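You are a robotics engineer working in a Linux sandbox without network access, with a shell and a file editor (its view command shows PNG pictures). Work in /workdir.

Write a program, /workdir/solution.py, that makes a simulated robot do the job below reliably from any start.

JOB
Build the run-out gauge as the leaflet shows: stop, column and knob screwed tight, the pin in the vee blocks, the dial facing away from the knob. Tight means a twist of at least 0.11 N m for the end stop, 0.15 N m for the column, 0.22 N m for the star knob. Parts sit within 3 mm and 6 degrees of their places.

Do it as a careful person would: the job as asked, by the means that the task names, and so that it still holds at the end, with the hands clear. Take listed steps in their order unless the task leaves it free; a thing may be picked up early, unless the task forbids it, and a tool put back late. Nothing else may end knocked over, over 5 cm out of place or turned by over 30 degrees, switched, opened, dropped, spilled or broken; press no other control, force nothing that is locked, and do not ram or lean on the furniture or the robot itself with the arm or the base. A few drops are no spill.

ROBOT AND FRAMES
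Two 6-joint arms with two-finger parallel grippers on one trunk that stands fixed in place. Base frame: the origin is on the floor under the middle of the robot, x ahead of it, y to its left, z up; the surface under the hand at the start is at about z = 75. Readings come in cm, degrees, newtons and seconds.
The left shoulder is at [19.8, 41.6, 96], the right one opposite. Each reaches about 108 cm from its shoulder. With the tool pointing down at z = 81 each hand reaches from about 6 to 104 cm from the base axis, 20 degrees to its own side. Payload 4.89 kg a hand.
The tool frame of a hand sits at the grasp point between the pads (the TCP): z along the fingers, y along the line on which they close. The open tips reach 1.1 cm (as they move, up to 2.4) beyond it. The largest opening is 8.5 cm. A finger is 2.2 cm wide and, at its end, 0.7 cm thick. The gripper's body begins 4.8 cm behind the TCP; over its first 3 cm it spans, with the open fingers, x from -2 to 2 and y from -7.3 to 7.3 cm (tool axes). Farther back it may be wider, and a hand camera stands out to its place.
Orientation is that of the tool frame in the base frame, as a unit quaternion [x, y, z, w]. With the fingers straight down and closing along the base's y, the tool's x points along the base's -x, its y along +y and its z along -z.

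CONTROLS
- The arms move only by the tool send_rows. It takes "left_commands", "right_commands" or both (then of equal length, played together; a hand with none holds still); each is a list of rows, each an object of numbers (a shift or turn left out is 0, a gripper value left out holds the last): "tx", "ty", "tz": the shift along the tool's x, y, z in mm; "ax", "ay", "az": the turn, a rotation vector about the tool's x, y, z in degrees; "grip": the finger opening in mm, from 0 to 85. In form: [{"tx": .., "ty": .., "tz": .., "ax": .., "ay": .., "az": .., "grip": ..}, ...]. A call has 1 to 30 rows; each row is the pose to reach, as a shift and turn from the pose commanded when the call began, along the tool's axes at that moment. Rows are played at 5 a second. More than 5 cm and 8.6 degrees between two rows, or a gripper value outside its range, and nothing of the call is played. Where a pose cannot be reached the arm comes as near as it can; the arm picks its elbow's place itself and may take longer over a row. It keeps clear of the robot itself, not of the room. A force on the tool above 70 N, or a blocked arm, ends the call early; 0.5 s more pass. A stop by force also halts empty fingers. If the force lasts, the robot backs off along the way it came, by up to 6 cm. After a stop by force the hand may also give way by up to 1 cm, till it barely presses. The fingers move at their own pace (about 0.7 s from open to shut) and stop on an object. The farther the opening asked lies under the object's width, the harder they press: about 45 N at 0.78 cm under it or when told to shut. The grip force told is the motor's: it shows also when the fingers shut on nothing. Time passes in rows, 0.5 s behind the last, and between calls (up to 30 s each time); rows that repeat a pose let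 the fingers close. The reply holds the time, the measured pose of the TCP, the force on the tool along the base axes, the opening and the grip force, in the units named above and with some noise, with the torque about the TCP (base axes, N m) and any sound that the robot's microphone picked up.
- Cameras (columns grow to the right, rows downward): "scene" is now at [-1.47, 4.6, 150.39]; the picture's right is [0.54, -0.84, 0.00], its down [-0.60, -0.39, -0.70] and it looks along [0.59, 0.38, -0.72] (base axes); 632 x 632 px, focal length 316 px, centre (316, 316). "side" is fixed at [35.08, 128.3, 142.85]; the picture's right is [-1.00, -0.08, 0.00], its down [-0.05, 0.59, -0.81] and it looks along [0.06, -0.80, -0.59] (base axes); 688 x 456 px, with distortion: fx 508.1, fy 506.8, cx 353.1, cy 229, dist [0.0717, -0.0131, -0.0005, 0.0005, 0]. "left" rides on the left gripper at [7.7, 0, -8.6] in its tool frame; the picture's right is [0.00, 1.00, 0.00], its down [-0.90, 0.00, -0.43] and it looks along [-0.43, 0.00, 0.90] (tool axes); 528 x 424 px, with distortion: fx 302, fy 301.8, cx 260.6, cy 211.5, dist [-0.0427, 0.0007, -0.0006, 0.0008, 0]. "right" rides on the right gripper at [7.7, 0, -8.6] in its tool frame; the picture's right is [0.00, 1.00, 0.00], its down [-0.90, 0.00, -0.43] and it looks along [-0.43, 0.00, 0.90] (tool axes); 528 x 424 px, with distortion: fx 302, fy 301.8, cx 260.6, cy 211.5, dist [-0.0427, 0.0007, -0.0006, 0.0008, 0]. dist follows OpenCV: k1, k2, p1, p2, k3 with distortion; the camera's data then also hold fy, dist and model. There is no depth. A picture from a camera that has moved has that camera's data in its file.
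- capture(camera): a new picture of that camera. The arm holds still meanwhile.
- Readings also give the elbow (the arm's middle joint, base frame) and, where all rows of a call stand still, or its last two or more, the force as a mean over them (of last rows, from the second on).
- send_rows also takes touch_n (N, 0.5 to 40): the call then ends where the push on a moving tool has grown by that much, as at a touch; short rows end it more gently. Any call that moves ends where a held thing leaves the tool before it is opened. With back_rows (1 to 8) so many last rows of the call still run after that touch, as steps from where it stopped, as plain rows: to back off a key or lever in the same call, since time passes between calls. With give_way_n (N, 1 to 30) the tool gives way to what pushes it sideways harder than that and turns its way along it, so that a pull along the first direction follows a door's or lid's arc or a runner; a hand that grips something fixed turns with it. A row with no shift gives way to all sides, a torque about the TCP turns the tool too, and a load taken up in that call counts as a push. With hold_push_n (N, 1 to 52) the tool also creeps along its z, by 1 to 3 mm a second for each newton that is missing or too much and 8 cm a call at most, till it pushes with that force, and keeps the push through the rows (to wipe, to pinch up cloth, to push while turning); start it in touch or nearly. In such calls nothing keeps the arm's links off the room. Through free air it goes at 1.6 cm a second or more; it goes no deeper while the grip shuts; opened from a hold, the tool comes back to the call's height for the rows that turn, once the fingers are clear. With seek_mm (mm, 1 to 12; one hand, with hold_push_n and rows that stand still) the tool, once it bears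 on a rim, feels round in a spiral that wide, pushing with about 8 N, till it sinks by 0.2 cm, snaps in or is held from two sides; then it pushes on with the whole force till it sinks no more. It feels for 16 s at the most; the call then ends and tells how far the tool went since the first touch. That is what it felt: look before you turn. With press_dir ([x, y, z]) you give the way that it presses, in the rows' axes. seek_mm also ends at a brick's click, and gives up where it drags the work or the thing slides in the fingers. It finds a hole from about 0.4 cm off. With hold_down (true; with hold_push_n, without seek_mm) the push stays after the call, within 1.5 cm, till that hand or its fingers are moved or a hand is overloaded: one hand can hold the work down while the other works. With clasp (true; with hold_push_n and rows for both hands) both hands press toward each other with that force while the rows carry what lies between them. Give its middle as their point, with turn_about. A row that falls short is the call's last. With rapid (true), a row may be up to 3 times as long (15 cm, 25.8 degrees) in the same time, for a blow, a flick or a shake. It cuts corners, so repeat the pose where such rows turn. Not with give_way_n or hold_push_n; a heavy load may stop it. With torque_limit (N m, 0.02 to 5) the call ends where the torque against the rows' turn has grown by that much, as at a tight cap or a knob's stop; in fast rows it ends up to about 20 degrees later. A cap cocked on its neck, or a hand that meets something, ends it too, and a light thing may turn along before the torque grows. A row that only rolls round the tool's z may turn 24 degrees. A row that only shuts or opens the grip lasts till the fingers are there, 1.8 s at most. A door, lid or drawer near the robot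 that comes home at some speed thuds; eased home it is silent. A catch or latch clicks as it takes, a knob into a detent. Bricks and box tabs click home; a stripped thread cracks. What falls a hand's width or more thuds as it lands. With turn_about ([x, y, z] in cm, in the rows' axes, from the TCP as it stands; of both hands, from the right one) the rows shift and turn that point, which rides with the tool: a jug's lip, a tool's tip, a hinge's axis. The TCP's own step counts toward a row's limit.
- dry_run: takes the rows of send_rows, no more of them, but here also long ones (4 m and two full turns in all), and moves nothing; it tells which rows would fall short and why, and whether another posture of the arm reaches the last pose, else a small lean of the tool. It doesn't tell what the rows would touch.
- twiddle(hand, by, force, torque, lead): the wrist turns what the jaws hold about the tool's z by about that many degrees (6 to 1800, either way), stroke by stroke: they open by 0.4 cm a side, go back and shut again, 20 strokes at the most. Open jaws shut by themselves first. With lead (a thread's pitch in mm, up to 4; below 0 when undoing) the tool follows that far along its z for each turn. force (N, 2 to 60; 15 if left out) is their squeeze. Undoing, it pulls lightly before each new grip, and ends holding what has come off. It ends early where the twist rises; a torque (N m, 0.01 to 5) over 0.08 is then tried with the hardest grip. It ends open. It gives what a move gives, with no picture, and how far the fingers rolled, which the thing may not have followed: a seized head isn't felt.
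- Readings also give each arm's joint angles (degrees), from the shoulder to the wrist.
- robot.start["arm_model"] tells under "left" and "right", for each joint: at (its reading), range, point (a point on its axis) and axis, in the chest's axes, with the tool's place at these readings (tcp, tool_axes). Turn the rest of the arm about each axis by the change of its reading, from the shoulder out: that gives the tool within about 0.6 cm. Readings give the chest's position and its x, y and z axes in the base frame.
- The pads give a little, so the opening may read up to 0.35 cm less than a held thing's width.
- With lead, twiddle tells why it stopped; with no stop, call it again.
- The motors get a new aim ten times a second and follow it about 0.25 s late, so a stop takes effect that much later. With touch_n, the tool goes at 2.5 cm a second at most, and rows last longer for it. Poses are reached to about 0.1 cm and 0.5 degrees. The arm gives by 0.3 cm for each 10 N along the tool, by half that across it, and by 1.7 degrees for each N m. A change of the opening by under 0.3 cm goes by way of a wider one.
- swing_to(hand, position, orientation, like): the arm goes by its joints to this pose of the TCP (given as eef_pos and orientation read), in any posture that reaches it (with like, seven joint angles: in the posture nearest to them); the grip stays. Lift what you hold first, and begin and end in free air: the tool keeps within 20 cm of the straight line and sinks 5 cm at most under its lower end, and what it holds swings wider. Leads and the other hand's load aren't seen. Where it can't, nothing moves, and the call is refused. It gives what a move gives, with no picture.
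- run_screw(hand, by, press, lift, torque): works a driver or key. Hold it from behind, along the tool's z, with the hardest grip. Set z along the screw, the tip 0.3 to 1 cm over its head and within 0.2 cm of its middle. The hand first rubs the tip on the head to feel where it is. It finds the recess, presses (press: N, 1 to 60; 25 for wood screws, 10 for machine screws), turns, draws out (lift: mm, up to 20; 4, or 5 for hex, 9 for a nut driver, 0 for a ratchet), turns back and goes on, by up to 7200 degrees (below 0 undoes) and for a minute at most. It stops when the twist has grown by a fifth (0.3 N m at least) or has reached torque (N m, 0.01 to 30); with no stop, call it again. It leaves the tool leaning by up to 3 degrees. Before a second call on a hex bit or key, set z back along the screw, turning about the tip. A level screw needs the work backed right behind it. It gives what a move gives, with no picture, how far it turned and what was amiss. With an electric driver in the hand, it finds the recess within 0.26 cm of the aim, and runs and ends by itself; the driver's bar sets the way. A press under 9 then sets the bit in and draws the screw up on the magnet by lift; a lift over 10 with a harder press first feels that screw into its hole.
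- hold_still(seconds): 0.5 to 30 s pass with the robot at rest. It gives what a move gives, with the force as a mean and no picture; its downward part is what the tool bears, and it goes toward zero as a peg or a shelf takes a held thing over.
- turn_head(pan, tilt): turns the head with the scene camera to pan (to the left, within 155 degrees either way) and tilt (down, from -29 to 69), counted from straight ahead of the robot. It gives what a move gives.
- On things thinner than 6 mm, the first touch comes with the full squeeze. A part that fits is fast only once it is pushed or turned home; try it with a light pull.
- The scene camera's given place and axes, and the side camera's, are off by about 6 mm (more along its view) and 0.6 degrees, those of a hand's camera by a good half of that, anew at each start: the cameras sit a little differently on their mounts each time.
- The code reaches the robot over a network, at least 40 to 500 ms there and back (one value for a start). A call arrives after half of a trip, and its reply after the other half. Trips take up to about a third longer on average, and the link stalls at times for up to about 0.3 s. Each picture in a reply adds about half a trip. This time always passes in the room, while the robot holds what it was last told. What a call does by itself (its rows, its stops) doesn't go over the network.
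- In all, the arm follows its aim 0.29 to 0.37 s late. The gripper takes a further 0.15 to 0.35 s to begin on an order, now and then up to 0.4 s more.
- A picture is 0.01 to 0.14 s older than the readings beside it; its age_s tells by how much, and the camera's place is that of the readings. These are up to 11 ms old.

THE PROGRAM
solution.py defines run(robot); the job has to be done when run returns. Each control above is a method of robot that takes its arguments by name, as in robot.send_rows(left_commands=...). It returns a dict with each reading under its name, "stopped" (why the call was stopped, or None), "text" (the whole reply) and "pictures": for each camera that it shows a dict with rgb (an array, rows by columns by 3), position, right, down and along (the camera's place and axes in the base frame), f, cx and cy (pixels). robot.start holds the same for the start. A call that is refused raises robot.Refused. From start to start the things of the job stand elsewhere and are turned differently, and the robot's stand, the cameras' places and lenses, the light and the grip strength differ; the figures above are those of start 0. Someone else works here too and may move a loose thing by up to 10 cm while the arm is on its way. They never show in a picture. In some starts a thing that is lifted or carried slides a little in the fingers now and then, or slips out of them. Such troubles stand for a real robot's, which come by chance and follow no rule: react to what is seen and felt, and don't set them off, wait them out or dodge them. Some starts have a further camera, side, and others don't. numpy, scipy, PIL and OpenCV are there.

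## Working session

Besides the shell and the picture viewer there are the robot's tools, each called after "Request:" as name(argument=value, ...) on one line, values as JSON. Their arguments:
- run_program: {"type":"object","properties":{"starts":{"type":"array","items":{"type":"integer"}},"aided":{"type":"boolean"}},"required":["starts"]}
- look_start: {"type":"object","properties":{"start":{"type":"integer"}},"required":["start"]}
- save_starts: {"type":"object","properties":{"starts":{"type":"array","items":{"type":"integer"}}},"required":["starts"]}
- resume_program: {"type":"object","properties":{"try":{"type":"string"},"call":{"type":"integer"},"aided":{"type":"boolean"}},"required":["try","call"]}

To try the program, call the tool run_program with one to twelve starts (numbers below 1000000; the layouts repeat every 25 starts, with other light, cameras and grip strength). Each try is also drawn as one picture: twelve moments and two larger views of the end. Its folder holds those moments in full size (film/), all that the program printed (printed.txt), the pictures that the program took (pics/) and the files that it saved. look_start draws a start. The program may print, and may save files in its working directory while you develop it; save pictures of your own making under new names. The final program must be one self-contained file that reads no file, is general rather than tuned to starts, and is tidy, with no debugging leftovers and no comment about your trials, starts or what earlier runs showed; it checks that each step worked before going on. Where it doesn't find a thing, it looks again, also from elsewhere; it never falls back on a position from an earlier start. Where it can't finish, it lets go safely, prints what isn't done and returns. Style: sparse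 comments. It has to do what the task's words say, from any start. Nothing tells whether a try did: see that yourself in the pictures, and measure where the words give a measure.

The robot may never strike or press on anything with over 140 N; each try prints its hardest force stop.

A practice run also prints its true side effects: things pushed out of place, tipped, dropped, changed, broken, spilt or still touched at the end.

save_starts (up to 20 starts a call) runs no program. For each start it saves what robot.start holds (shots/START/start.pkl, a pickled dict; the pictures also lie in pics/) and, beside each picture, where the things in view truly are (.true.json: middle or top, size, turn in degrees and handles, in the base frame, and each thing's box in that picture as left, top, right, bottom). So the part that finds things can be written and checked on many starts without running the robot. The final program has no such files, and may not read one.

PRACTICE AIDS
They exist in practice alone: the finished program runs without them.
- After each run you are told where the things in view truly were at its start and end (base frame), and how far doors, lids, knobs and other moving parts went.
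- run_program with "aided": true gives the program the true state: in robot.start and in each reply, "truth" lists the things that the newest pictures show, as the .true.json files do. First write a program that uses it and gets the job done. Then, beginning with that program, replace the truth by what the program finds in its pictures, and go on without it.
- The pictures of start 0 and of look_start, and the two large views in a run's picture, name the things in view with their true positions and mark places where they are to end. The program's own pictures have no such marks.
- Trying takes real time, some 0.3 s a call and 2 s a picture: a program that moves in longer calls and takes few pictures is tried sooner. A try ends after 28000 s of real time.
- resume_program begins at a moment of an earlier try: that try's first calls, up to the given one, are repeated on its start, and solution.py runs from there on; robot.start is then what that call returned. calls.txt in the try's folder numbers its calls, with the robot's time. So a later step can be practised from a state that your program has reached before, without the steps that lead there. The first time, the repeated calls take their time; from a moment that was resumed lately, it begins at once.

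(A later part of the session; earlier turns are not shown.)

```bash
cd /workdir && cat src/p3*.py src/p4*.py
```

```text
# ---------------------------------------------------------------- the things on the table

DECK = 2.5


def lying_cylinder(r, y0, y1, z, bevel=0.0):
    return cylinder(r, y0, y1, bevel)[:, [0, 2, 1]] + z * Z


def bores(height, *holes):
    return [(circle(r, z, 0, y), n) for r, y in holes for z, n in ((height, Z), (0, -Z))]


def ring(outer, inner, height):
    return Shape([cylinder(outer, 0, height)], bores(height, (inner, 0)))


def vee_block():
    half = np.array([(x, y, z) for x in (-.5, .5) for y, z in ((0, 0), (1.8, 0), (1.8, 4.2), (.8, 4.2), (0, 3.4))])
    return Shape([half, half * [1, -1, 1], box(-.5, .5, -1.7, 1.7, 0, 3.4)])


def star_knob():
    lobes = np.r_[cylinder(.5, 1.5, 2.7, .1, 0, 1.35, 12), cylinder(.5, 1.5, 2.7, .1, 0, -1.35, 12),
                  box(-1.05, 1.05, -.01, .01, 1.55, 2.65)]
    return Shape([lobes @ rot(Z, a) for a in (0, 60, 120)] + [cylinder(.85, 0, 1.6)], [(circle(.45, 0), -Z)])


def base_plate():
    rims = [oblong(0, 0, 14.4 + .6 * np.cos(a), 16.4 + .6 * np.cos(a), z + way * .3 * np.sin(a))
            for a in np.radians([0, 30, 60, 90]) for z, way in ((DECK - .3, 1), (.6, -1))]
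    marks = circle(.71, DECK, 0, 6), oblong(1.7, -4.8, 1.26, 3.86, DECK), oblong(-1.7, -4.8, 1.26, 3.86, DECK)
    shape = Shape([np.vstack(rims)], [(loop, Z) for loop in marks], pitch=.15)
    crisp = (shape.points[:, 2] > 2) & ~(abs(shape.points[:, :2]) > [6.9, 7.9]).all(1)
    shape.weights *= np.where(shape.marked, 1, np.where(crisp, .7, .05))
    return shape


def dial_indicator():
    stem = [lying_cylinder(r, y0, y1, .8) for r, y0, y1 in ((.6, -2.4, -2), (.42, -4.7, -2), (.2, -6.2, -4.6), (.3, 2, 2.9))]
    body = cylinder(2.05, 0, 1.25)
    shape = Shape([body, cylinder(2.2, 1.2, 1.6)] + stem, [(circle(2.03, 1.63), Z)], painted=[body])
    shape.weights *= np.where(norm(shape.points[:, :2], axis=1) > 2.25, 1.5, np.where(shape.marked, .8, .4))
    shape.centre, shape.radius = .8 * Z, 6.3
    return shape


def leaflet_stand():
    board = np.array([(x, y + t, z) for x in (-21, 21) for y, z in ((-9.65, 0), (3.85, 26.5)) for t in (0, .4)])
    return Shape([board, box(-21, 21, -9.4, 9.65, 0, .3)], pitch=.8)


BASE = base_plate()
HOLDER = Shape([box(-8.5, 8.5, -2.8, 2.8, 0, 4.6), box(-1.3, -.1, -2.2, 2.2, 4.5, 5.2)],
               [(circle(.72, 4.6, -5.5), Z), (circle(.5, 4.6, 5), Z)], pitch=.3)
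LEAFLET = leaflet_stand()
STOP = Shape([cylinder(1, 0, 4.2, .1)], [(circle(.35, 0), -Z), (circle(.96, 4.17), Z)])
COLUMN = Shape([cylinder(1.386, 0, 3.15, n=6) @ rot(Z, 30), cylinder(.6, 3, 6.6, .08, n=16), cylinder(.38, 6.5, 8.3, .08, n=12)])
ROD = Shape([cylinder(.6, 0, 8.5, .1, n=20)], [(circle(.55, 8.47), Z)], painted=[cylinder(.6, 8.3, 8.5)])
VEE = vee_block()
PIN = Shape([cylinder(.6, -2.4, 2.4, .05)])
THICK, THIN, WASHER = ring(1.24, .7, 1.4), ring(1.24, .7, 1.0), ring(1.28, .48, .4)
ARM = Shape([box(-1.5, 1.5, -7, 7, 0, 1.2)], bores(1.2, (.7, 5.4), (.66, 1.1), (.76, -5.4)))
KNOB = star_knob()
BUSH = Shape([cylinder(1.1, 1.2, 2), cylinder(.69, 0, 1.3, .08, n=20)], bores(2, (.52, 0)))
DIAL = dial_indicator()

Grip = namedtuple('Grip', 'point axes width depth cost', defaults=[0])
Thread = namedtuple('Thread', 'lead start needed')
Notch = namedtuple('Notch', 'height faint', defaults=[0])
PLUNGER = Grip(np.array([0, -5.9, .8]), np.array([axis for axis in circle(1, 0) if abs(axis[0]) > .45]), .4, .5)


class Thing:
    """downs are the sides that it can rest on; it looks alike when turned by period about its z (0: round).

    A plain cylinder's ends are told apart by a notch at a height along it.
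    """

    def __init__(self, name, shape, tint, period=360, downs=(-Z,), notch=None):
        self.name, self.shape, self.tint, self.period, self.notch = name, shape, tint, period, notch
        turns = [spin(180, X) if down[2] > 0 else frame(R=aligning(down, -Z)) for down in downs]
        self.rests = [raised(T, -shape.lowest(T)) if T[2, 2] < .9 else T for T in turns]
        self.pose = self.last_seen = None

    def headings(self, rest):
        """A pose in each heading that looks different."""
        period = self.period if abs(rest[2, 2]) > .9 else 360
        return [spin(a) @ rest for a in np.arange(0, period or 1, np.clip(40 / self.shape.radius, 7, 20))]


class Part(Thing):
    """seat is its pose on the base, entry how far over that it can first touch, and turns are as good as none.

    mate is the part and the hole that take it, and home its pose in the parts holder.
    """

    def __init__(self, name, shape, tint, seat, entry, grips, turns, thread=None, mate=None, home=None, **looks):
        super().__init__(name, shape, tint, **looks)
        self.seat, self.entry, self.grips, self.turns = seat, entry, grips, turns
        self.thread, self.mate, self.home = thread, mate, home
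        self.fitted = False


def kit():
    """The parts in the leaflet's order."""
    def grip(z, width, depth, axes=circle(1, 0), cost=0, y=0):
        return Grip(np.array([0, y, z]), np.array(axes), width, depth, cost)

    def at(x, y, z):
        return frame((x, y, z))

    spins, still = [spin(a) for a in range(0, 360, 15)], [np.eye(4)]
    flat, tall, any_side = dict(period=0), dict(period=0, downs=(-Z, -X)), (-Z, -X, Z)
    stop = Part('end stop', STOP, 'yellow', at(-3.45, -4.8, DECK), 1.1, [grip(3.1, 2, .9)], spins,
                Thread(1.0, .4, .11), period=0, downs=any_side, notch=Notch(1.3))
    column = Part('column', COLUMN, 'steel', at(0, 1.7, DECK), 1.2,
                  [grip(2.5, 2.4, .9, circle(1, 0, n=6)), grip(5.2, 1.2, .6, cost=4)], spins,
                  Thread(1.25, .5, .15), period=60, downs=(-Z, -X))
    rod = Part('guide rod', ROD, 'steel', at(0, 6, 1.3), 1.2, [grip(7.4, 1.2, .9), grip(1.1, 1.2, .9, cost=1)],
               spins + [about(ROD.centre, spin(180, X)) @ S for S in spins], home=at(-5.5, 0, .4), **tall)
    vees = [Part('vee block', VEE, 'black', at(x, -4.8, 1.3), 1.2,
                 [grip(3.4, 3.6, .9, (Y, -Y)), grip(2.9, 1, .7, (X, -X), 2)], spins[::12], period=180, downs=(-Z, -X))
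            for x in (-1.7, 1.7)]
    pin = Part('setting pin', PIN, 'steel', frame((.1, -4.8, 5.55), aligning(-X, -Z)), .6, [grip(0, 1.2, .35, (Y, -Y))],
               spins, period=0, downs=(-X,), notch=Notch(-1.45))
    thick = Part('thick spacer', THICK, 'blue', at(0, 1.7, 5.6), 5.2, [grip(.7, 2.48, .5)], spins, **tall)
    thin = Part('thin spacer', THIN, 'red', at(0, 1.7, 7), 3.8, [grip(.5, 2.48, .35)], spins, **tall)
    arm = Part('gauge arm', ARM, 'yellow', at(0, .6, 8), 2.8,
               [grip(.6, 3, .42, (X, -X), abs(y) * .6, y) for y in (0, -3, 3, -5.5, 5.5)], still)
    washer = Part('washer', WASHER, 'steel', at(0, 1.7, 9.2), 1.6, [grip(.25, 2.56, .25)], spins,
                  home=at(-.7, 0, 5.2), **flat)
    knob = Part('star knob', KNOB, 'black', at(0, 1.7, 9.6), 1.2, [grip(2.1, 3.65, .9)], spins,
                Thread(1.25, .75, .22), period=60, downs=any_side)
    bush = Part('stem bush', BUSH, 'yellow', at(0, -4.8, 8), 1.2, [grip(1.65, 2.2, .38)], spins,
                mate=(arm, -5.4 * Y), period=0, downs=any_side)
    askew = [axis for axis in circle(1, 0) if .1 < abs(axis[1]) < .8]
    dial = Part('dial indicator', DIAL, 'steel', frame((0, -4, 12.4), rot(X, 90)), 3.8,
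                [grip(.8, 4.4, .65, (X, -X)), grip(.8, 4.4, .65, askew, 6), grip(.8, 1.6, .9, (Z, -Z), y=1)],
                [about(DIAL.centre, spin(a, Y)) for a in range(0, 360, 15)], mate=(bush, 0 * Y), downs=(-Z, Z),
                notch=Notch(1.2, .03))
    return [stop, column, rod, *vees, pin, thick, thin, arm, washer, knob, bush, dial]


# ---------------------------------------------------------------- one arm

class Rig:
    """The robot and its latest readings."""

    def __init__(self, robot):
        self.robot, self.now = robot, robot.start

    def call(self, control, **arguments):
        try:
            reply = getattr(self.robot, control)(**arguments)
        except self.robot.Refused as refusal:
            raise Trouble(f'{control} was refused: {refusal}')
        if 'left_eef_pos' in reply:
            self.now = reply
        return reply

    def picture(self, camera):
        self.call('hold_still', seconds=.5)
        return self.call('capture', camera=camera)['pictures'][camera]


class Hand:
    def __init__(self, rig, side):
        self.rig, self.side, self.root = rig, side, root_of(side)
        self.mount = np.eye(4)
        self.calibrated = self.parked = False
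        self.part = self.grip = self.grasp = None

    def reading(self, name):
        return np.array(self.rig.now[f'{self.side}_{name}'])

    @property
    def pose(self):
        return frame(self.reading('eef_pos'), Rotation.from_quat(self.reading('orientation')).as_matrix())

    @property
    def gap(self):
        return float(self.reading('finger_gap'))

    def holds(self, grip):
        return -.4 < self.gap - grip.width < .3

    def send(self, rows, **options):
        self.parked = False
        return self.rig.call('send_rows', **{f'{self.side}_commands': rows}, **options)['stopped']

    def follow(self, poses, opening=None, **options):
        """Plays the poses as rows and tells why the arm stopped early, if it did."""
        start, rows = self.pose, []
        for k, T in enumerate(poses):
            step = inv(start) @ T
            row = dict(zip(('tx', 'ty', 'tz', 'ax', 'ay', 'az'), np.r_[step[:3, 3] * 10, rotvec(step[:3, :3])].tolist()))
            rows.append(row if opening is None else dict(row, grip=float(opening * 10)))
            if len(rows) == 30 or turn_between(start, T) > 165 or k == len(poses) - 1:
                stopped = self.send(rows, **options)
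                if stopped:
                    return stopped
                start, rows = T, []
        return None

    def line(self, goal, step=1.5, **options):
        return self.follow(straight(self.pose, goal, step), **options)

    def settle(self, goal, tolerance=.04):
        for _ in range(5):
            error = self.pose[:3, 3] - goal[:3, 3]
            if norm(error * [1, 1, .6]) < tolerance and turn_between(self.pose, goal) < .4:
                break
            stopped = self.follow(straight(self.pose, goal, .8) + [goal])
            if stopped:
                raise Trouble(stopped)

    def set_opening(self, opening):
        self.send([{'grip': float(np.clip(opening, 0, OPEN) * 10)}] * 2)

    def look(self):
        picture = self.rig.picture(self.side)
        q, limbs = joints(self.side, self.pose), []
        if q is not None:
            links = np.r_[[self.root - 18 * Z, self.root], posture(self.side, q)[1][:4]]
            limbs = np.vstack([np.linspace(a, b, 9) for a, b in zip(links, links[1:])])
        if self.part:
            self.part.pose = self.pose @ self.grasp
        return View(picture, self.pose, self.gap, self.mount, limbs)
```

```bash
cd /workdir && sed -n 20,100p src/p2*.py; cat src/p5*.py
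```

```text
                    if j > i and bend < .9999:
                        edges.append((*hull.points[np.delete(triangle, k)], normals[i], normals[j], bend < .55))
        rows = []
        for k, (a, b, n1, n2, sharp) in enumerate(edges):
            length = norm(b - a)
            n = max(1, round(length / pitch))
            rows += [np.r_[a + (b - a) * (i + .5) / n, (b - a) / length, n1, n2, sharp, k < marked, length / n / pitch]
                     for i in range(n)]
        rows = np.array(rows)
        self.points, self.tangents, self.face1, self.face2 = np.split(rows[:, :12], 4, 1)
        self.sharp, self.marked = rows[:, 12] > 0, rows[:, 13] > 0
        self.weights = np.minimum(rows[:, 14], 1.5) * np.where(self.marked, 1.5, 1)
        self.cloud = self.surface(.4 if self.radius < 8 else .6 if self.radius < 15 else 1.2)
        inner = np.vstack([p.mean(0) + .65 * (Solid([p]).surface(self.radius / 6) - p.mean(0)) for p in painted or pieces])
        self.inner = inner[np.random.default_rng(0).permutation(len(inner))[:24]]
        self.seen_from = {}

    def edges(self, eye):
        sight = eye - self.points
        front1, front2 = (self.face1 * sight).sum(1) > 0, (self.face2 * sight).sum(1) > 0
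        i = np.flatnonzero((front1 ^ front2) | (self.sharp & front1))
        return i[~self.hides(self.points[i], eye)]

    def sketch(self, eye, count=64):
        """An even sample of the edges and points just outside the outline, kept for like lines of sight."""
        key = tuple(np.round(unit(eye - self.centre) * 9))
        if key not in self.seen_from:
            i = self.edges(eye)
            total = np.cumsum(self.weights[i])
            i = i[np.searchsorted(total, (np.arange(count) + .5) / count * total[-1])]
            sight, out = unit(self.points[i] - eye), self.face1[i] + self.face2[i]
            beside = self.points[i] + .6 * unit(out - sight * (out * sight).sum(1, keepdims=True))
            self.seen_from[key] = i, beside[~self.hides(beside + 30 * sight, eye, -.2)][::2]
        return self.seen_from[key]


TINTS = {
    'table': lambda r, g, b: ramp(np.hypot(r - g, b - g), .09, .05) * ramp(g, -1.1, -.8),
    'green': lambda r, g, b: (.6 + .4 * ramp(g - b, .02, .05)) * ramp(g - r, -.05, -.01),
    'white': lambda r, g, b: ramp(g, -.1, .15) * ramp(abs(r - b), .6, .4),
    'wood': lambda r, g, b: ramp(r - b, .25, .5) * ramp(r - g, .1, .2),
    'yellow': lambda r, g, b: ramp(g - b - 1.2 * (r - g), .1, .3) * ramp(r - g, 0, .1),
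    'blue': lambda r, g, b: ramp(b - r, .2, .6),
    'red': lambda r, g, b: ramp(r - g, .4, .8),
    'black': lambda r, g, b: ramp(np.maximum(r, b), -.15, -.55),
    'steel': lambda r, g, b: ramp(abs(r - b), .6, .4) * ramp(g, -1.3, -.9),
}


class View:
    """A picture freed of lens distortion. Colours are taken relative to the table's."""

    def __init__(self, picture, tool=None, gap=None, mount=np.eye(4), links=()):
        self.picture, self.tool, self.gap = picture, tool, gap
        self.K = np.array([[picture['f'], 0, picture['cx'] - .5],
                           [0, picture.get('fy', picture['f']), picture['cy'] - .5], [0, 0, 1]])
        self.height, self.width = picture['rgb'].shape[:2]
        maps = cv2.initUndistortRectifyMap(self.K, np.array(picture.get('dist', np.zeros(5)), float), None, self.K,
                                           (self.width, self.height), cv2.CV_32FC1)
        rgb = cv2.remap(picture['rgb'].astype(np.float32), *maps, cv2.INTER_CUBIC, borderMode=cv2.BORDER_REPLICATE)
        self.rgb = cv2.GaussianBlur(rgb, (0, 0), .7).clip(0, 255)
        self.given = frame(picture['position'], np.c_[picture['right'], picture['down'], picture['along']])
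        self.remount(mount)
        self.free = np.zeros((self.height, self.width), np.uint8)
        self.free[3:-3, 3:-3] = 1
        if tool is not None:
            self.free[-14:] = 0
            for piece in finger_pieces(gap):
                piece[:, 2] = np.maximum(piece[:, 2], -8)
                outline = cv2.convexHull(self.project(apply(tool, piece)).clip(-900, 1500).astype(np.int32))
                cv2.fillConvexPoly(self.free, outline, 0)
                cv2.polylines(self.free, [outline], True, 0, 16 if (mount == np.eye(4)).all() else 3)
        for point in links:
            depth = (point - self.eye) @ self.pose[:3, 2]
            if depth > .6 * norm(point - self.eye):
                centre = self.project(point).clip(-3000, 3000).astype(int).tolist()
                cv2.circle(self.free, centre, int(8 * self.K[0, 0] * norm(point - self.eye) / depth ** 2), 0, -1)
        self.table = np.median(self.rgb[self.free > 0], axis=0)
        self.cache = {}

    def remount(self, mount):


# ---------------------------------------------------------------- moving about the table and looking at it

PARKED = frame((-4, -88, TABLE + 39), pointing_down(-100))
BACK_WALL = np.mgrid[-60:61:4, 17:18, 0:60:4].reshape(3, -1).T
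WORK_AREA = np.mgrid[-46:32:1.5, -48:0:1.5, 0:1].reshape(3, -1).T
HEADROOM = 10.3


class Bench:
    def __init__(self, robot):
        self.rig = Rig(robot)
        self.hands = [Hand(self.rig, side) for side in SIDES]
        self.base = Thing('base', BASE, 'green')
        self.holder = Thing('parts holder', HOLDER, 'wood')
        self.leaflet = Thing('leaflet', LEAFLET, 'white')
        self.parts = kit()

    def part(self, name):
        return next(part for part in self.parts if part.name == name)

    def known(self, *without):
        things = [self.base, self.holder, self.leaflet] + self.parts
        return [t for t in things if t.pose is not None and t not in without]

    def loose(self):
        held = [hand.part for hand in self.hands]
        return [part for part in self.parts if not part.fitted and part not in held]

    def cloud(self, *without):
        wall = np.zeros((0, 3)) if self.leaflet.pose is None else apply(self.leaflet.pose, BACK_WALL)
        return np.vstack([wall] + [apply(t.pose, t.shape.cloud) for t in self.known(*without)])

    def seat_of(self, part):
        """The part's place, following the hole that takes it."""
        seat = self.base.pose @ part.seat
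        if part.mate and part.mate[0].fitted:
            mate, hole = part.mate
            seat = shifted(seat, (apply(mate.pose, hole) - apply(self.base.pose @ mate.seat, hole)) * [1, 1, 0])
        return seat

    def hands_for(self, point):
        """The hands, the one better placed to work at this point first."""
        return sorted(self.hands, key=lambda hand: abs(level_gap(point, hand.root) - 52) + 12 * hand.parked)

    def way(self, hand, goal, opening=None):
        cloud, gap = self.cloud(hand.part), max(hand.gap, opening or 0)
        load = (hand.part.shape, hand.grasp) if hand.part else None
        return route(hand.side, hand.pose, goal, lambda T: clearance(hand.side, T, gap, cloud, load))

    def drive(self, hand, way, opening=None):
        step, turn = (2.4, 6) if hand.part else (4.5, 8)
        stopped = hand.follow([T for stretch in way for T in paced(stretch, step, turn) + [stretch[-1]]], opening)
        if stopped or distance(hand.pose, way[-1][-1]) > 1.5:
            raise Trouble(stopped or 'the arm fell short')

    def travel(self, hand, goal, opening=None):
        """Takes a hand to a pose, with the other one parked; false where no way leads there."""
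        way = self.way(hand, goal, opening)
        if way is None:
            return False
        for other in self.hands:
            if other is not hand:
                self.park(other)
        self.drive(hand, way, opening)
        return True

    def go(self, hand, goal, opening=None):
        if not self.travel(hand, goal, opening):
            raise Trouble(f'no way is clear for the {hand.side} arm')

    def park(self, hand):
        if not hand.parked:
            way = self.way(hand, MIRROR[hand.side] @ PARKED @ MIRROR[hand.side])
            if way is None:
                raise Trouble(f'the {hand.side} arm cannot be parked')
            self.drive(hand, way)
            hand.parked = True

    def park_both(self):
        for hand in self.hands:
            self.park(hand)

    def viewpoints(self, hand, target, dist, yaw=None, elevation=65, lean=0, of=None):
        """Tool poses that show the target, the nearest to the wished-for one first."""
        yaw = heading(target - hand.root) if yaw is None else yaw
        cloud = self.cloud(hand.part)
        screens = [(t.shape, inv(t.pose)) for t in self.known(hand.part, of) if t.shape.radius > 8]
        options = product(range(-180, 180, 15), range(25, 90, 10), (1, 1.25, 1.6))
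        for turn, dip, farther in sorted(options, key=lambda o: abs(o[0]) / 30 + abs(o[1] - elevation) / 12 + 4 * o[2]):
            R = pointing_down(yaw + turn, 90 - LENS_PITCH - dip + lean)
            eye = target - pointing_down(yaw + turn, 90 - dip)[:, 2] * dist * farther
            T = frame(eye - R @ LENS, R)
            if (in_range(joints(hand.side, T)) and gripper(hand.gap if hand.part else OPEN).lowest(T) > TABLE + HEADROOM
                    and not any(shape.hides(apply(to, [target + .3 * Z]), apply(to, eye))[0] for shape, to in screens)
                    and clearance(hand.side, T, OPEN, cloud, hand.part and (hand.part.shape, hand.grasp)) > 2.2):
                yield T

    def look_at(self, hand, target, dist, **wishes):
        for _, T in zip(range(6), self.viewpoints(hand, target, dist, **wishes)):
            if self.travel(hand, T, None if hand.part else OPEN):
                return self.look(hand)
        return None

    def look(self, hand):
        view = hand.look()
        view.balance(apply(self.leaflet.pose, WORK_AREA), self.known())
        return view

    def sights(self, views, *without):
        return [(view, view.depths(self.known(*without, *self.loose()))) for view in views]
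```

```bash
cd /workdir && cat src/p6*.py
```

```text
# ---------------------------------------------------------------- finding things

SURVEY = (-30, -39), (0, -41), (28, -39), (28, -16), (0, -20), (-32, -16)
ROUND_THE_BASE = (-4, 0, 65), (3, -80, 65), (-4, -150, 65), (0, -50, 45), (-2, 0, 80), (0, 50, 45), (3, 90, 65), (-4, 140, 65)
LIKELY, SEEN = .22, .15


def best_of(found):
    return max(found, key=lambda f: f[0], default=(0, None))


class Finder(Bench):
    def __init__(self, robot):
        super().__init__(robot)
        self.edges, self.patch = [], None

    def survey(self):
        """Finds the leaflet, the base, the holder and as many parts as a first round of views shows."""
        for hand in self.hands:
            hand.line(raised(hand.pose, PARKED[2, 3] - hand.pose[2, 3]), 4)
            self.park(hand)
        self.find_leaflet()
        L = self.leaflet.pose
        hand = self.hands_for(apply(L, [0, -30, 0]))[0]
        views = [self.look_at(hand, apply(L, [x, y, 0]), 38, yaw=heading(L[:3, 1]) - x / 2 * (y > -30), lean=8)
                 for x, y in SURVEY]
        views = [view for view in views if view]
        self.recognise(self.leaflet, views, 8, least=.05)
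        self.find_edges(views)
        if not self.hunt(self.base, views):
            raise Trouble('the base was not found')
        close_views = self.calibrate(hand)
        for view in views:
            view.remount(hand.mount)
        self.recognise(self.leaflet, views, 2)
        self.find_holder(views + close_views)
        self.find_parts(views + close_views)
        for part in self.parts:
            if part.pose is None:
                self.hunt(part, views)
        self.patch = Delaunay([thing.pose[:2, 3] for thing in self.known()])

    def find_leaflet(self):
        pan, tilt = self.rig.now['head pan, tilt']
        for turn in (0, 25, -25, 50, -50):
            if turn:
                self.rig.call('turn_head', pan=pan + turn, tilt=tilt)
            score, pose = self.sweep(self.leaflet, [View(self.rig.picture('scene'))], disc((62, 15), 70, 1.2), 1.2)
            if score > SEEN:
                self.leaflet.pose = pose
                return
        raise Trouble('the leaflet was not found')

    def find_edges(self, views):
        L, sights = self.leaflet.pose, self.sights(views)
        edges = [table_edge(sights, apply(L, middle), L[:3, :3] @ outward, np.arange(0, 32, .3))
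                 for middle, outward in (((0, -38, 0), -Y), ((24, -17, 0), X))]
        self.edges = [edge for edge in edges if edge]

    def calibrate(self, hand):
        """Finds how a hand's camera sits on its mount, and the base's exact pose, from views round the base."""
        B = self.base.pose
        views = [self.look_at(hand, apply(B, [0, y, DECK]), 20, yaw=heading(B[:3, 3] - hand.root) + turn,
                              elevation=elevation, of=self.base) for y, turn, elevation in ROUND_THE_BASE]
        views = [view for view in views if view]
        sights = self.sights(views, self.base)

        def scene(x):
            for view in views:
                view.remount(hand.mount @ nudge(x[4:]))
            return [(view, depths, BASE, B @ slide(*x[:4])) for view, depths in sights]

        x = fit(scene, [1, 1, 3, 1, .4, .4, .4, .5, .5, .5], (12, 8, 6, 4, 3, 2, 2))
        if len(views) < 3 or rate(sights, BASE, 'green', scene(x)[0][3])[0] < LIKELY:
            raise Trouble(f'the {hand.side} camera could not be checked against the base')
        hand.mount, hand.calibrated = hand.mount @ nudge(x[4:]), True
        self.move_base(B @ slide(*x[:4]))
        return views

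    def move_base(self, pose):
        for part in self.parts:
            if part.fitted:
                part.pose = pose @ inv(self.base.pose) @ part.pose
        self.base.pose = pose

    def find_holder(self, views=()):
        """The rod stands in the holder and the washer lies on its rib, which tells its ends apart."""
        views = self.hunt(self.holder, views)
        if not views:
            raise Trouble('the parts holder was not found')
        parts = [part for part in self.loose() if part.home is not None]

        def evidence(H):
            self.holder.pose = H
            sights = self.sights(views)
            poses = [sharpen(sights, part.shape, part.tint, H @ part.home, .4, 0) for part in parts]
            return np.array([rate(sights, part.shape, part.tint, T)[0] for part, T in zip(parts, poses)])

        ends = self.holder.pose, refine(self.sights(views, self.holder), HOLDER, self.holder.pose @ spin(180))
        for part, score in zip(parts, evidence(max(ends, key=lambda H: evidence(H).sum()))):
            if score > SEEN or (part.pose is None and part.last_seen is None):
                part.pose, part.last_seen = self.holder.pose @ part.home, None

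    def find_parts(self, views):
        """Each spot goes to the kind of part that explains it best."""
        spots, sights, found = self.table_spots(.5), self.sights(views), []
        spots = spots[spots[:, 2] < TABLE + 1]
        for part in {part.name: part for part in self.parts if part.pose is None}.values():
            near = promising(sights, part.shape, part.tint, part.rests[0], spots)
            found += [(*f, part.name) for f in search(sights, part.shape, part.tint, part.headings(part.rests[0]), near, .5)]
        for score, pose, name in sorted(found, key=lambda f: -f[0] * (.55 if f[2] == 'setting pin' else 1)):
            part = next((part for part in self.parts if part.name == name and part.pose is None), None)
            if part and score > LIKELY and not self.clashes(part, pose):
                part.pose = pose

    def clashes(self, thing, pose, *without):
        """The things that would be in the way of one at this pose."""
        def overlap(other):
            T = inv(raised(pose, .3)) @ other.pose
            return -min(thing.shape.gap_to(apply(T, other.shape.cloud)), other.shape.gap_to(apply(inv(T), thing.shape.cloud)))

        return [other for other in self.known(thing, *without) if overlap(other) > .2]

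    def table_spots(self, step, margin=1.5):
        """Grid points on the table, lifted onto the base, the holder or the leaflet's foot where those lie."""
        spots = apply(self.leaflet.pose, np.mgrid[-58:60:step, -60:14:step, 0:1].reshape(3, -1).T)
        for normal, offset in self.edges:
            spots = spots[spots @ normal < offset - margin]
        for thing, size, height in ((self.leaflet, (21, 9.5), .3), (self.base, (7.5, 8.5), DECK), (self.holder, (8.5, 2.8), 4.6)):
            if thing.pose is not None:
                spots[(abs(apply(inv(thing.pose), spots)[:, :2]) < size).all(1), 2] += height
        return spots

    def sweep(self, thing, views, spots, step, rests=None):
        """The best score and pose for a thing that rests on one of the spots."""
        sights, found = self.sights(views, thing), []
        for rest in rests or thing.rests[:1]:
            near = promising(sights, thing.shape, thing.tint, rest, spots)
            found += search(sights, thing.shape, thing.tint, thing.headings(rest), near, step, keep=4)
        return best_of(f for f in found if not self.clashes(thing, f[1], *self.loose()))

    def nearby(self, thing, views, radius):
        """The best score and pose, in any heading, close to where a thing is thought to be."""
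        step, rests = max(.25, radius / 10), thing.headings(raised(thing.pose, -TABLE))
        rests = rests[-1:] + rests[:2] if thing is self.leaflet else rests
        spots = disc(apply(thing.pose, thing.shape.centre), radius, step)
        found = search(self.sights(views, thing), thing.shape, thing.tint, rests, spots, step, keep=4)
        return best_of(f for f in found if self.base not in self.clashes(thing, f[1]) or self.base in self.clashes(thing, thing.pose))

    def recognise(self, thing, views, radius=1.2, least=SEEN):
        """Corrects a thing's pose; false if it is not there."""
        pose = self.nearby(thing, views, radius)[1]
        if pose is None or rate(self.sights(views, thing), thing.shape, thing.tint, pose, least_seen=.15)[0] < least:
            return False
        thing.pose = self.endways(thing, pose, views, thing.pose[:3, 2])
        return True

    def confirm(self, part, views, least=SEEN):
        """The exact pose of a part that is thought to be on its seat, or None if it is not there."""
        sights, centre = self.sights(views, part), apply(part.pose, part.shape.centre)
        poses = [about(centre, spin(a)) @ part.pose for a in (range(-30, 31, 6) if part.period in (60, 360) else [0])]
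        pose = max(poses, key=lambda T: rate(sights, part.shape, part.tint, T, slack=.15)[0])
        pose = refine(sights, part.shape, pose, sigma=(.1, .1, 5))
        if rate(sights, part.shape, part.tint, pose, least_seen=.15)[0] < (LIKELY if part.shape is DIAL else least):
            return None
        return self.endways(part, pose, views, pose[:3, 2]) if part.shape is DIAL else pose

    def endways(self, thing, pose, views, direction):
        """The pose of a lying cylinder, pointing this way unless its notch shows at the other end."""
        if thing.notch is None or abs(pose[2, 2]) > .5:
            return pose
        reverse = about(apply(pose, thing.shape.centre), spin(180)) @ pose
        kept, other = sorted((pose, reverse), key=lambda T: -T[:3, 2] @ direction)
        radius = thing.shape.corners[:, 0].max()
        marks = np.array([[view.roughness(T, radius, thing.notch.height) for T in (kept, other)] for view in views])
        here, there = marks[np.isfinite(marks).all(1)].sum(0)
        return other if there > 1.5 * here + thing.notch.faint else kept

    def hunt(self, thing, views=()):
        """Looks for a thing in these views and in new ones. Returns the closer views that confirmed it, if any."""
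        rests = thing.rests[:1] if thing.last_seen is None else thing.rests
        origin = apply(self.leaflet.pose, [0, -22, 0]) if thing.last_seen is None else thing.last_seen
        if thing.last_seen is not None and (closer := self.inspect(thing, origin, rests)):
            return closer
        step = 1 if thing.shape.radius > 8 else .5
        spots = self.table_spots(step)
        for view in chain(views, self.roam(origin, views)):
            for _ in range(3):
                score, pose = self.sweep(thing, [view], spots, step, rests)
                if score < SEEN:
                    break
                centre = apply(pose, thing.shape.centre)
                if closer := self.inspect(thing, centre, rests):
                    return closer
                spots = spots[level_gap(spots, centre) > 3]
        return None

    def recover(self, part):
        """Looks for a part that is not where it was thought to be."""
        if part.home is not None and level_gap(part.last_seen, self.holder.pose[:3, 3]) < 10:
            self.holder.last_seen = self.holder.pose[:3, 3]
            self.find_holder()
            if part.last_seen is None:
                return True
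        return bool(self.hunt(part))

    def inspect(self, thing, point, rests):
        """Looks at a point from two sides; if the thing is there, notes its pose and returns the views."""
        large = thing.shape.radius > 8
        step = 1 if large else .35
        spots, at_seat = self.table_spots(step), not large and level_gap(point, self.seat_of(thing)[:3, 3]) < 4
        point = spots[level_gap(spots, point).argmin()] + Z
        if at_seat:
            point[2] = (point[2] + apply(self.seat_of(thing), thing.shape.centre)[2]) / 2
        views = [self.look_anyhow(point, 30 if large else 22, turn, lean=3, of=thing) for turn in (40, -40)]
        views = [view for view in views if view]
        found = [self.sweep(thing, views, spots[level_gap(spots, point) < (11 if large else 5)], step, rests)]
        if at_seat:
            found.append(self.over_seat(thing, views))
        score, pose = best_of(found)
        if score < LIKELY:
            return None
        rivals = [part for part in self.clashes(thing, pose) if part in self.loose()]
        if any(part.name == thing.name or self.nearby(part, views, 1)[0] > score for part in rivals):
            return None
        for part in rivals:
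            part.pose = None
        thing.pose, thing.last_seen = self.endways(thing, pose, views, pose[:3, 2]), None
        return views

    def over_seat(self, part, views):
        """The best score and pose for a part that is in its place or caught above it."""
        sights, lifts = self.sights(views, part), np.outer(np.arange(0, part.entry + .1, .1), Z)
        found = []
        for T in [self.seat_of(part) @ S for S in part.turns[:24 if part.period else 1]]:
            scores = rate(sights, part.shape, part.tint, T, lifts, .12)
            found.append((scores.max(), shifted(T, lifts[scores.argmax()])))
        pose = refine(sights, part.shape, best_of(found)[1], sigma=(.1, .1, 5))
        return .8 * rate(sights, part.shape, part.tint, pose)[0], pose

    def roam(self, origin, views):
        """New views of the table, outward from a point, and then again from other sides."""
        spots = self.table_spots(2, 4)
        for turn in (0, 70, -70):
            unseen = ~np.any([np.zeros(len(spots), bool)] + [self.covers(v, spots) for v in views if not turn], axis=0)
            for _ in range(14):
                if not unseen.any():
                    break
                crowd = cKDTree(spots[unseen]).query_ball_point(spots[unseen], 8, return_length=True)
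                target = spots[unseen][(level_gap(spots[unseen], origin) - crowd / 8).argmin()]
                unseen &= level_gap(spots, target) > 4
                view = self.look_anyhow(target, 30, turn, lean=6)
                if view:
                    unseen &= ~self.covers(view, spots)
                    yield view

    def covers(self, view, spots):
        """Which spots a view shows large enough, with room round them."""
        depths = view.depths(self.known())
        shown = [view.shows(spots + .8 * Z + 1.5 * way, depths) for way in (X, Y, -X, -Y)]
        return np.all(shown, axis=0) & (norm(spots - view.eye, axis=1) < 50)

    def look_anyhow(self, target, dist, turn, **wishes):
        for hand in self.hands_for(target):
            view = self.look_at(hand, target, dist, yaw=heading(target - hand.root) + turn, **wishes)
            if view:
                return view
        return None
```

```bash
cd /workdir && cat src/p7*.py
```

```text
# ---------------------------------------------------------------- choosing grasps

Plan = namedtuple('Plan', 'hand grip pick target')
SPARE, SLACKEN, STAND_OFF = 1.4, 1.0, 7.0


def grasps(part, grips):
    """Each way to take a part where it lies, as (cost, grip, tool pose)."""
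    for grip in grips:
        point = apply(part.pose, grip.point)
        depth = min(grip.depth, point[2] - min(part.shape.lowest(part.pose), point[2] - .4) - .12)
        for axis, tilt in product(grip.axes @ part.pose[:3, :3].T, (0, -15, 15, -30, 30, -45, 45, -60, 60)):
            if abs(axis[2]) < .2:
                z = rot(axis, tilt) @ unit(axis * axis[2] - Z)
                x = np.cross(axis, z)
                # A leaning finger goes in corner first.
                inset = depth / (abs(x[2]) + abs(z[2]))
                aside = np.sign(x[2]) * (1.1 - inset) * (tilt != 0)
                T = frame(point + aside * x + (inset - tip_reach(grip.width)) * z, np.c_[x, axis, z])
                yield grip.cost + 1.5 * (tilt != 0) + 1.5 * (x[2] < -.1), grip, T


def stand_off(part, tool):
    """Where the hand looks from, with its fingertips over the part's top."""
    top = apply(part.pose, part.shape.corners)[:, 2].max()
    return raised(backed(tool, STAND_OFF), max(0, top + 4.5 - backed(tool, STAND_OFF)[2, 3]))


def crowding(room):
    return np.inf if room < .05 else 3 * max(0, 1 - room) ** 2


class Planner(Finder):
    def seats(self, part):
        seat = self.seat_of(part)
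        return [(turn_between(S, np.eye(4)) / 90 if part.shape is DIAL else 0, seat @ S) for S in part.turns]

    def stopovers(self, part, rests):
        """Free places on the table, within easy reach of the hand that works on the base, as (cost, pose)."""
        spots = self.table_spots(2.5, 8)
        spots = spots[(self.patch.find_simplex(spots[:, :2]) >= 0) & (spots[:, 2] == TABLE)]
        builder = min(self.hands, key=lambda hand: abs(level_gap(self.base.pose[:3, 3], hand.root) - 55))
        room = cKDTree(self.cloud(part)[:, :2]).query(spots[:, :2])[0] - part.shape.radius
        costs = (4 * ramp(room, 7, 2) + ramp(abs(level_gap(spots, builder.root) - 58), 12, 42) * 12
                 + level_gap(spots, part.pose[:3, 3]) / 25 + np.where(room < 1.5, np.inf, 0))
        chosen = []
        for k in costs.argsort():
            if len(chosen) < 6 and np.isfinite(costs[k]) and all(level_gap(spots[k], spots[j]) > 6 for j in chosen):
                chosen.append(k)
        return [(costs[k], shifted(T, spots[k] - apply(T, part.shape.centre) * [1, 1, 0]))
                for k in chosen for rest in rests for T in (spin(a) @ rest for a in range(0, 360, 30))]

    def plan(self, part, targets, entry):
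        """The handiest way to take a part to one of the (cost, pose) targets, or None."""
        others, own = self.cloud(part), apply(part.pose, part.shape.cloud)
        everything = np.r_[others, own]
        options = []
        for hand, (cost, grip, pick) in product(self.hands, list(grasps(part, part.grips))):
            cost += strain(hand.side, pick) + 2 * hand.parked + 2 * (not hand.calibrated)
            if np.isfinite(cost):
                options.append((cost + turn_between(hand.pose, pick) / 100, hand, grip, pick))
        best, plan = np.inf, None
        for cost, hand, grip, pick in sorted(options, key=lambda o: o[0]):
            if cost > best:
                break
            opening, start = grip.width + SPARE, stand_off(part, pick)
            cost += crowding(min(clearance(hand.side, T, opening, others) for T in straight(start, pick, 2.5) + [start]))
            if cost >= best or gripper(opening).gap_to(apply(inv(pick), own)) < .1:
                continue
            grasp = inv(pick) @ part.pose
            extra, target = self.placing(hand, pick, grip, grasp, targets, entry, others, best - cost)
            if cost + extra < best and (distance(hand.pose, start) < 2 or self.way(hand, start, opening)):
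                best, plan = cost + extra, Plan(hand, grip, pick, target)
        return plan

    def placing(self, hand, pick, grip, grasp, targets, entry, cloud, budget=np.inf):
        """The cost and pose of the best target for a part held this way."""
        roll, to_tool, options = joints(hand.side, pick)[5], inv(grasp), []
        for cost, target in targets:
            tool = target @ to_tool
            if tool[2, 2] < -.45 and np.isfinite(cost := cost + strain(hand.side, tool)):
                options.append((cost + abs(joints(hand.side, tool)[5] - roll) / 200, target, tool))
        best = np.inf, None
        for cost, target, tool in sorted(options, key=lambda o: o[0]):
            if cost > min(best[0], budget):
                break
            poses = raised(tool, .3), raised(tool, entry + 2.5), backed(tool, STAND_OFF / 2), backed(tool, STAND_OFF)
            cost += crowding(min(clearance(hand.side, T, grip.width + SLACKEN, cloud) for T in poses))
            if cost < best[0]:
                best = cost, target
        return best

    def choose(self, part):
        """A plan, and whether it ends at the seat; if not, it ends where the part is easier to take."""
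        plan = self.plan(part, self.seats(part), part.entry)
        if plan:
            return plan, True
        for rest in part.rests[:2]:
            plan = self.plan(part, self.stopovers(part, [rest]), 0)
            if plan:
                return plan, False
        raise OutOfReach('it cannot be reached')

    def plan_stroke(self, part, grip, strokes):
        """The handiest plan for moving a part without lifting it. strokes(pick) lists (cost, motions) for a grasp."""
        others, own, options = self.cloud(part), apply(part.pose, part.shape.cloud), []
        opening = grip.width + SPARE
        for hand, (cost, _, pick) in product(self.hands, list(grasps(part, [grip]))):
            if np.isinf(strain(hand.side, pick)) or gripper(opening).gap_to(apply(inv(pick), own)) < .1:
                continue
            cost += 2 * hand.parked + turn_between(hand.pose, pick) / 100
            for extra, moves in strokes(pick):
                poses = [move @ pick for move in moves]
                extra += max(strain(hand.side, T) for T in poses)
                if np.isfinite(extra) and (abs(np.diff([joints(hand.side, T)[5] for T in poses])) < 90).all():
                    poses += [stand_off(part, pick), backed(pick, 2.5), stand_off(part, poses[-1])]
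                    extra += crowding(min(clearance(hand.side, T, opening, others) for T in poses))
                    options.append((cost + extra, Plan(hand, grip, pick, moves[-1] @ part.pose), moves))
        for cost, plan, moves in sorted(options, key=lambda o: o[0]):
            start = stand_off(part, plan.pick)
            if np.isfinite(cost) and (distance(plan.hand.pose, start) < 2 or self.way(plan.hand, start, opening)):
                return plan, moves
        raise Trouble('there is no room to work on it')


# ---------------------------------------------------------------- building

class Fitter(Planner):
    def build(self):
        self.survey()
        for _ in range(len(self.parts) + 8):
            part = next((part for part in self.parts if not part.fitted), None)
            # The arm closes the way to all that lies under it.
            if (part is None or part.shape is ARM) and not self.review():
                continue
            if part is None:
                return
            self.fit_part(part)

    def review(self):
        """Looks at the gauge from all sides. A part that is not as it should be counts as not fitted."""
        centre = apply(self.base.pose, [0, -1, 6])
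        hand = next(hand for hand in self.hands_for(centre) if hand.calibrated)
        views = [self.look_at(hand, centre, 24, yaw=heading(centre - hand.root) + turn, elevation=45, lean=8, of=self.base)
                 for turn in (-90, -30, 30, 90)]
        views = [view for view in views if view]
        self.move_base(refine(self.sights(views, self.base), BASE, self.base.pose))
        faulty = []
        for part in self.parts:
            if part.fitted and exposure(self.sights(views, part), part.shape, part.pose) > .4:
                pose = self.confirm(part, views, SEEN / 2)
                if pose is None:
                    part.last_seen = part.pose[:3, 3]
                elif part.shape in (ARM, DIAL):
                    part.pose = pose
                if pose is None or (part.shape is DIAL and self.dial_error(part)[2] > 1.3):
                    faulty.append(part)
        for part in faulty:
            print(f'The {part.name} needs another go.')
            part.fitted = False
        return not faulty

    def fit_part(self, part):
        for _ in range(10):
            try:
                if (part.pose is None or part.last_seen is not None) and not self.recover(part):
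                    break
                if not self.on_seat(part):
                    self.bring(part)
                if self.on_seat(part):
                    self.finish(part)
                    part.fitted = True
                    print(f'The {part.name} is in place.')
                    return
            except Trouble as trouble:
                print(f'With the {part.name}: {trouble}.')
                self.let_go()
        raise Trouble(f'the {part.name} could not be ' + ('fitted' if part.pose is not None and part.last_seen is None else 'found'))

    def on_seat(self, part):
        """Whether a part is in its place, but for being screwed down or turned."""
        seat, centre = self.seat_of(part), part.shape.centre
        offset = apply(part.pose, centre) - apply(seat, centre)
        tolerance = 16 if part.shape in (PIN, DIAL) else 10 if len(part.turns) > 2 else 4
        return (norm(offset[:2]) < .3 and abs(offset[2]) < .3 + (part.thread.start if part.thread else 0)
                and min(turn_between(part.pose, seat @ S) for S in part.turns) < tolerance)

    def bring(self, part):
        try:
            plan, to_seat = self.pick(part)
        except OutOfReach:
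            if part.shape is not DIAL:
                raise
            return self.ease_out(part)
        hand = plan.hand
        if not to_seat:
            return self.set_down(hand, plan.target)
        self.insert(hand, inv(self.seat_of(part)) @ plan.target)
        part.pose = self.settled(part, hand.pose @ hand.grasp)
        if not (part.thread and self.on_axis(hand, part)):
            self.release(hand, part.pose)

    def settled(self, part, pose):
        """How a part that has gone into its place at this pose comes to rest."""
        seat = self.seat_of(part)
        rest = min((seat @ S for S in part.turns), key=lambda T: turn_between(T, pose))
        return raised(rest, part.thread.start if part.thread else 0)

    def approach(self, part, choose):
        """Brings a hand over a part and looks at it, till the plan holds for what is seen."""
        seen = False
        for _ in range(6):
            plan, *rest = choose(part)
            hand, start = plan.hand, stand_off(part, plan.pick)
            if not hand.calibrated:
                self.calibrate(hand)
            if seen and distance(hand.pose, start) < 1.5 and turn_between(hand.pose, start) < 20:
                hand.follow(straight(hand.pose, start, 1.5), plan.grip.width + SPARE)
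                return plan, *rest
            self.go(hand, start, plan.grip.width + SPARE)
            views = [self.look(hand)]
            if self.on_seat(part):
                pose = self.confirm(part, views)
                seen, part.pose = pose is not None, part.pose if pose is None else pose
            else:
                seen = self.recognise(part, views)
            if not seen:
                part.last_seen = part.pose[:3, 3]
                raise Trouble('it is no longer where it was')
        raise Trouble('no grasp could be settled on')

    def reach(self, part, plan):
        hand = plan.hand
        if hand.line(backed(plan.pick, .5), .5, touch_n=8):
            hand.line(stand_off(part, plan.pick))
            raise Trouble('the fingers met something')
        hand.settle(plan.pick, .06)

    def take(self, part, plan):
        hand = plan.hand
        self.reach(part, plan)
        hand.set_opening(0)
        if not hand.holds(plan.grip):
            hand.set_opening(plan.grip.width + SPARE + .6)
            hand.line(stand_off(part, plan.pick))
            raise Trouble('the grasp failed')
        grasp = inv(hand.pose) @ part.pose
        hand.part, hand.grip, hand.grasp = part, plan.grip, shifted(grasp, -apply(grasp, plan.grip.point) * Y)

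    def pick(self, part):
        plan, to_seat = self.approach(part, self.choose)
        self.take(part, plan)
        cloud, start = self.cloud(part), plan.hand.pose
        lifts = [raised(start, h) for h in np.arange(2, 9, .5) if in_range(joints(plan.hand.side, raised(start, h)))]
        clear = [T for T in lifts if part.shape.gap_to(apply(inv(T @ plan.hand.grasp), cloud)) > 1.5]
        stopped = plan.hand.line(clear[0] if clear else lifts[-1], .6)
        if stopped:
            raise Trouble(stopped)
        return plan, to_seat

    def check_load(self, hand, view):
        """Measures how the part sits in the fingers now: it may have sagged, and the round dial may have rolled."""
        part, tool = hand.part, view.tool
        if not hand.holds(hand.grip):
            raise Trouble('it is no longer held right')
        sights, point, down = self.sights([view], part), hand.grip.point, -tool[2, :3]

        def score(grasp):
            return rate(sights, part.shape, part.tint, tool @ grasp)[0]

        def fitted(start):
            def slid(x):
                return about(apply(start, point), nudge([x[0], 0, x[1], 0, x[2], 0])) @ start

            return slid(fit(lambda x: [(*sights[0], part.shape, tool @ slid(x))], [.04, .1, 1], (5, 3, 2, 2)))

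        def adopt(grasps, gain):
            best = max(grasps, key=lambda G: score(G) - .05 * distance(G, hand.grasp))
            if score(best) > score(hand.grasp) + gain:
                hand.grasp = best

        if part.shape is DIAL and hand.grip.width > 4:
            adopt([hand.grasp @ about(point, spin(a)) for a in range(360)], .03)
        adopt([fitted(shifted(hand.grasp, sag * down * [1, 0, 1])) for sag in (0, .3, .6, 1)], .12)

    def check_base(self, hand, view):
        """Whether the base is still where it was; if not, it is found anew."""
        sights = self.sights([view], self.base)
        if exposure(sights, BASE, self.base.pose) < .3:
            return True
        pose = refine(sights, BASE, self.base.pose, sigma=(.3, .3, 2))
        score, new_score = (rate(sights, BASE, 'green', T, least_seen=.05)[0] for T in (self.base.pose, pose))
        if new_score > score + .08:
            self.move_base(pose)
        if max(score, new_score) > SEEN:
            return True
        centre = self.base.pose[:3, 3]
        views = [self.look_at(hand, centre, 32, yaw=heading(centre - hand.root) + turn, lean=14, of=self.base)
                 for turn in (35, -35)]
        views = [view for view in views if view]
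        sights = [(view, view.depths([self.leaflet, self.holder])) for view in views]
        score, pose = best_of(search(sights, BASE, 'green', self.base.headings(np.eye(4)), disc(centre, 12, .5), .5, 4))
        if score < SEEN:
            raise Trouble('the base was not found again')
        self.move_base(pose)
        return False

    def insert(self, hand, turn):
        """Lowers the held part into its place, feeling for the way in where it catches."""
        part = hand.part
        rest, allowed = (part.thread.start, .3) if part.thread else (0, .45)

        def goal():
            return raised(self.seat_of(part) @ turn @ inv(hand.grasp), rest)

        for _ in range(3):
            self.go(hand, raised(goal(), part.entry - rest + 2.3))
            view = self.look(hand)
            self.check_load(hand, view)
            if not self.check_base(hand, view):
                continue
            if part.mate:
                mate = part.mate[0]
                mate.pose = refine(self.sights([view], mate), mate.shape, mate.pose, sigma=(.05, .05, 1))
            hand.settle(raised(goal(), part.entry - rest + .4))
            for _ in range(4):
                self.lower(hand, raised(goal(), -.35))
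                before = hand.pose[2, 3] - goal()[2, 3]
                if before < (.2 if part.thread else allowed):
                    return
                hand.send([{}] * 3, hold_push_n=8, seek_mm=4, press_dir=(-hand.pose[2, :3]).tolist())
                short = hand.pose[2, 3] - goal()[2, 3]
                if short < .2 or short > before - .15:
                    break
            if short < allowed:
                return
            stopped = hand.line(raised(hand.pose, part.entry - rest - short + 1), .4)
            if stopped:
                raise Trouble(stopped)
        raise Trouble('it would not go in')

    def lower(self, hand, goal):
        """Goes straight down to the goal's height, or till something bears."""
        hand.line(raised(hand.pose, min(goal[2, 3] - hand.pose[2, 3], 0)), .13, touch_n=3.5)
        if not hand.holds(hand.grip):
            raise Trouble('it is no longer held right')

    def set_down(self, hand, target):
        self.go(hand, raised(target @ inv(hand.grasp), 2))
        self.check_load(hand, self.look(hand))
        hand.settle(raised(target @ inv(hand.grasp), .6), .1)
        self.lower(hand, raised(target @ inv(hand.grasp), -1))
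        self.release(hand, target)

    def release(self, hand, target):
        """Opens the fingers, backs off and looks whether the part has stayed."""
        part = hand.part
        part.pose = shifted(target, (hand.pose @ hand.grasp - target)[:3, 3] * [1, 1, 0])
        hand.set_opening(hand.grip.width + SLACKEN)
        hand.part = None
        self.withdraw(hand, part)

    def withdraw(self, hand, part):
        hand.follow(straight(hand.pose, backed(hand.pose, 2), .5) + straight(backed(hand.pose, 2), stand_off(part, hand.pose), 1.5))
        views = [self.look(hand)]
        if not (self.confirm(part, views) is not None if self.on_seat(part) else self.recognise(part, views, .5)):
            part.last_seen = part.pose[:3, 3]
            raise Trouble('it did not stay where it was put')

    def finish(self, part):
        if part.thread:
            self.screw(part)
        if part.shape is DIAL:
            self.face_dial(part)

    def on_axis(self, hand, part):
        return (angle_between(hand.pose[:3, 2], -Z) < 1.5
                and level_gap(hand.pose[:3, 3], self.seat_of(part)[:3, 3]) < .15)

    def screw(self, part):
        """Turns a part down till the wrist feels the twist. A weak grip slips first, so the last goes ask less."""
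        hand = next((hand for hand in self.hands if hand.part is part), None) or self.grip_from_above(part)
        thread, seat = part.thread, self.seat_of(part)
        hand.part, part.pose = None, raised(seat, thread.start / 2)
        goes = int(thread.start * 10 / thread.lead / 2.9) + 1
        for torque in [1.6 * thread.needed] * goes + [1.25 * thread.needed] * 2:
            stopped = self.rig.call('twiddle', hand=hand.side, by=1800, lead=thread.lead, torque=torque)['stopped']
            if stopped:
                break
        tight = 'rose to the torque' in (stopped or '')
        part.pose = seat if tight else part.pose
        hand.set_opening(hand.grip.width + SPARE)
        self.withdraw(hand, part)
        if not tight:
            raise Trouble(stopped or 'it did not get tight')

    def grip_from_above(self, part):
        def upright(part):
            part.pose = shifted(part.pose, (self.seat_of(part) - part.pose)[:3, 3] * [1, 1, 0])
            return self.plan_stroke(part, part.grips[0], lambda pick: [(0, [np.eye(4)])] if pick[2, 2] < -.99 else [])

        plan = self.approach(part, upright)[0]
        self.take(part, plan)
        return plan.hand

    def ease_out(self, dial):
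        """Pinches the plunger of a dial that lies hemmed in, and drags it into the open."""
        def pulls(pick):
            way = pick[:3, 2] * [-1, -1, 0]
            return [(0, [frame(k * unit(way)) for k in range(9)])] if norm(way) > .2 else []

        plan, moves = self.approach(dial, lambda dial: self.plan_stroke(dial, PLUNGER, pulls))
        hand = plan.hand
        self.reach(dial, plan)
        hand.set_opening(0)
        hand.line(moves[-1] @ hand.pose, .4, touch_n=10)
        hand.set_opening(PLUNGER.width + SPARE + 1)
        hand.line(stand_off(dial, hand.pose))
        dial.last_seen = plan.target[:3, 3]

    def dial_error(self, dial):
        """The turn and the shift that would put the dial right, and how large they are against what is let pass."""
        seat = self.base.pose @ dial.seat
        turn = wrap(heading(seat[:3, 2]) - heading(dial.pose[:3, 2]))
        shift = (apply(seat, DIAL.centre) - apply(dial.pose, DIAL.centre)) * [1, 1, 0]
        return turn, shift, max(abs(turn) / 2.5, norm(shift) / .14)

    def face_dial(self, dial):
        """Turns the dial in its bush, held by its face and back, till it faces away from the knob over the pin."""
        def strokes(_):
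            (turn, shift, _), stem = self.dial_error(dial), apply(dial.pose, DIAL.centre)
            return [(2 / share, [shifted(about(stem, spin(k * turn)), k * shift) for k in np.linspace(0, share, 9)])
                    for share in (1, .5, .25)]

        for _ in range(6):
            if self.dial_error(dial)[2] < 1:
                return
            plan, moves = self.approach(dial, lambda dial: self.plan_stroke(dial, dial.grips[2], strokes))
            self.take(dial, plan)
            hand = plan.hand
            poses = [move @ hand.pose for move in moves]
            stopped = hand.follow(paced(poses, 1, 4))
            if stopped:
                raise Trouble(stopped)
            hand.settle(shifted(poses[-1], (plan.target - poses[-1] @ hand.grasp)[:3, 3] * [1, 1, 0]), .05)
            self.release(hand, plan.target)
        raise Trouble('it does not face away from the knob')

    def let_go(self):
        """Leaves both hands empty, setting down what they still hold."""
        for hand in self.hands:
            part = hand.part
            if part and hand.gap > .35:
                try:
                    part.pose = hand.pose @ hand.grasp
                    _, target = self.placing(hand, hand.pose, hand.grip, hand.grasp, self.stopovers(part, part.rests), 0, self.cloud(part))
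                    if target is not None:
                        self.set_down(hand, target)
                except Trouble as trouble:
                    print(f'Setting down the {part.name}: {trouble}.')
            if hand.part:
                if hand.gap > .3:
                    hand.line(raised(hand.pose, TABLE - hand.pose[2, 3]), .2, touch_n=4)
                    hand.set_opening(hand.gap + SPARE)
                hand.part, part.pose, part.last_seen = None, None, hand.pose[:3, 3]
                hand.line(backed(hand.pose, STAND_OFF))


def run(robot):
    fitter = Fitter(robot)
    for step in (fitter.build, fitter.let_go, fitter.park_both):
        try:
            step()
        except Trouble as trouble:
            print(f'Stopped: {trouble}.')
    left = [part.name for part in fitter.parts if not part.fitted]
    print('Not done: ' + ', '.join(left) if left else 'The gauge is built.')
```

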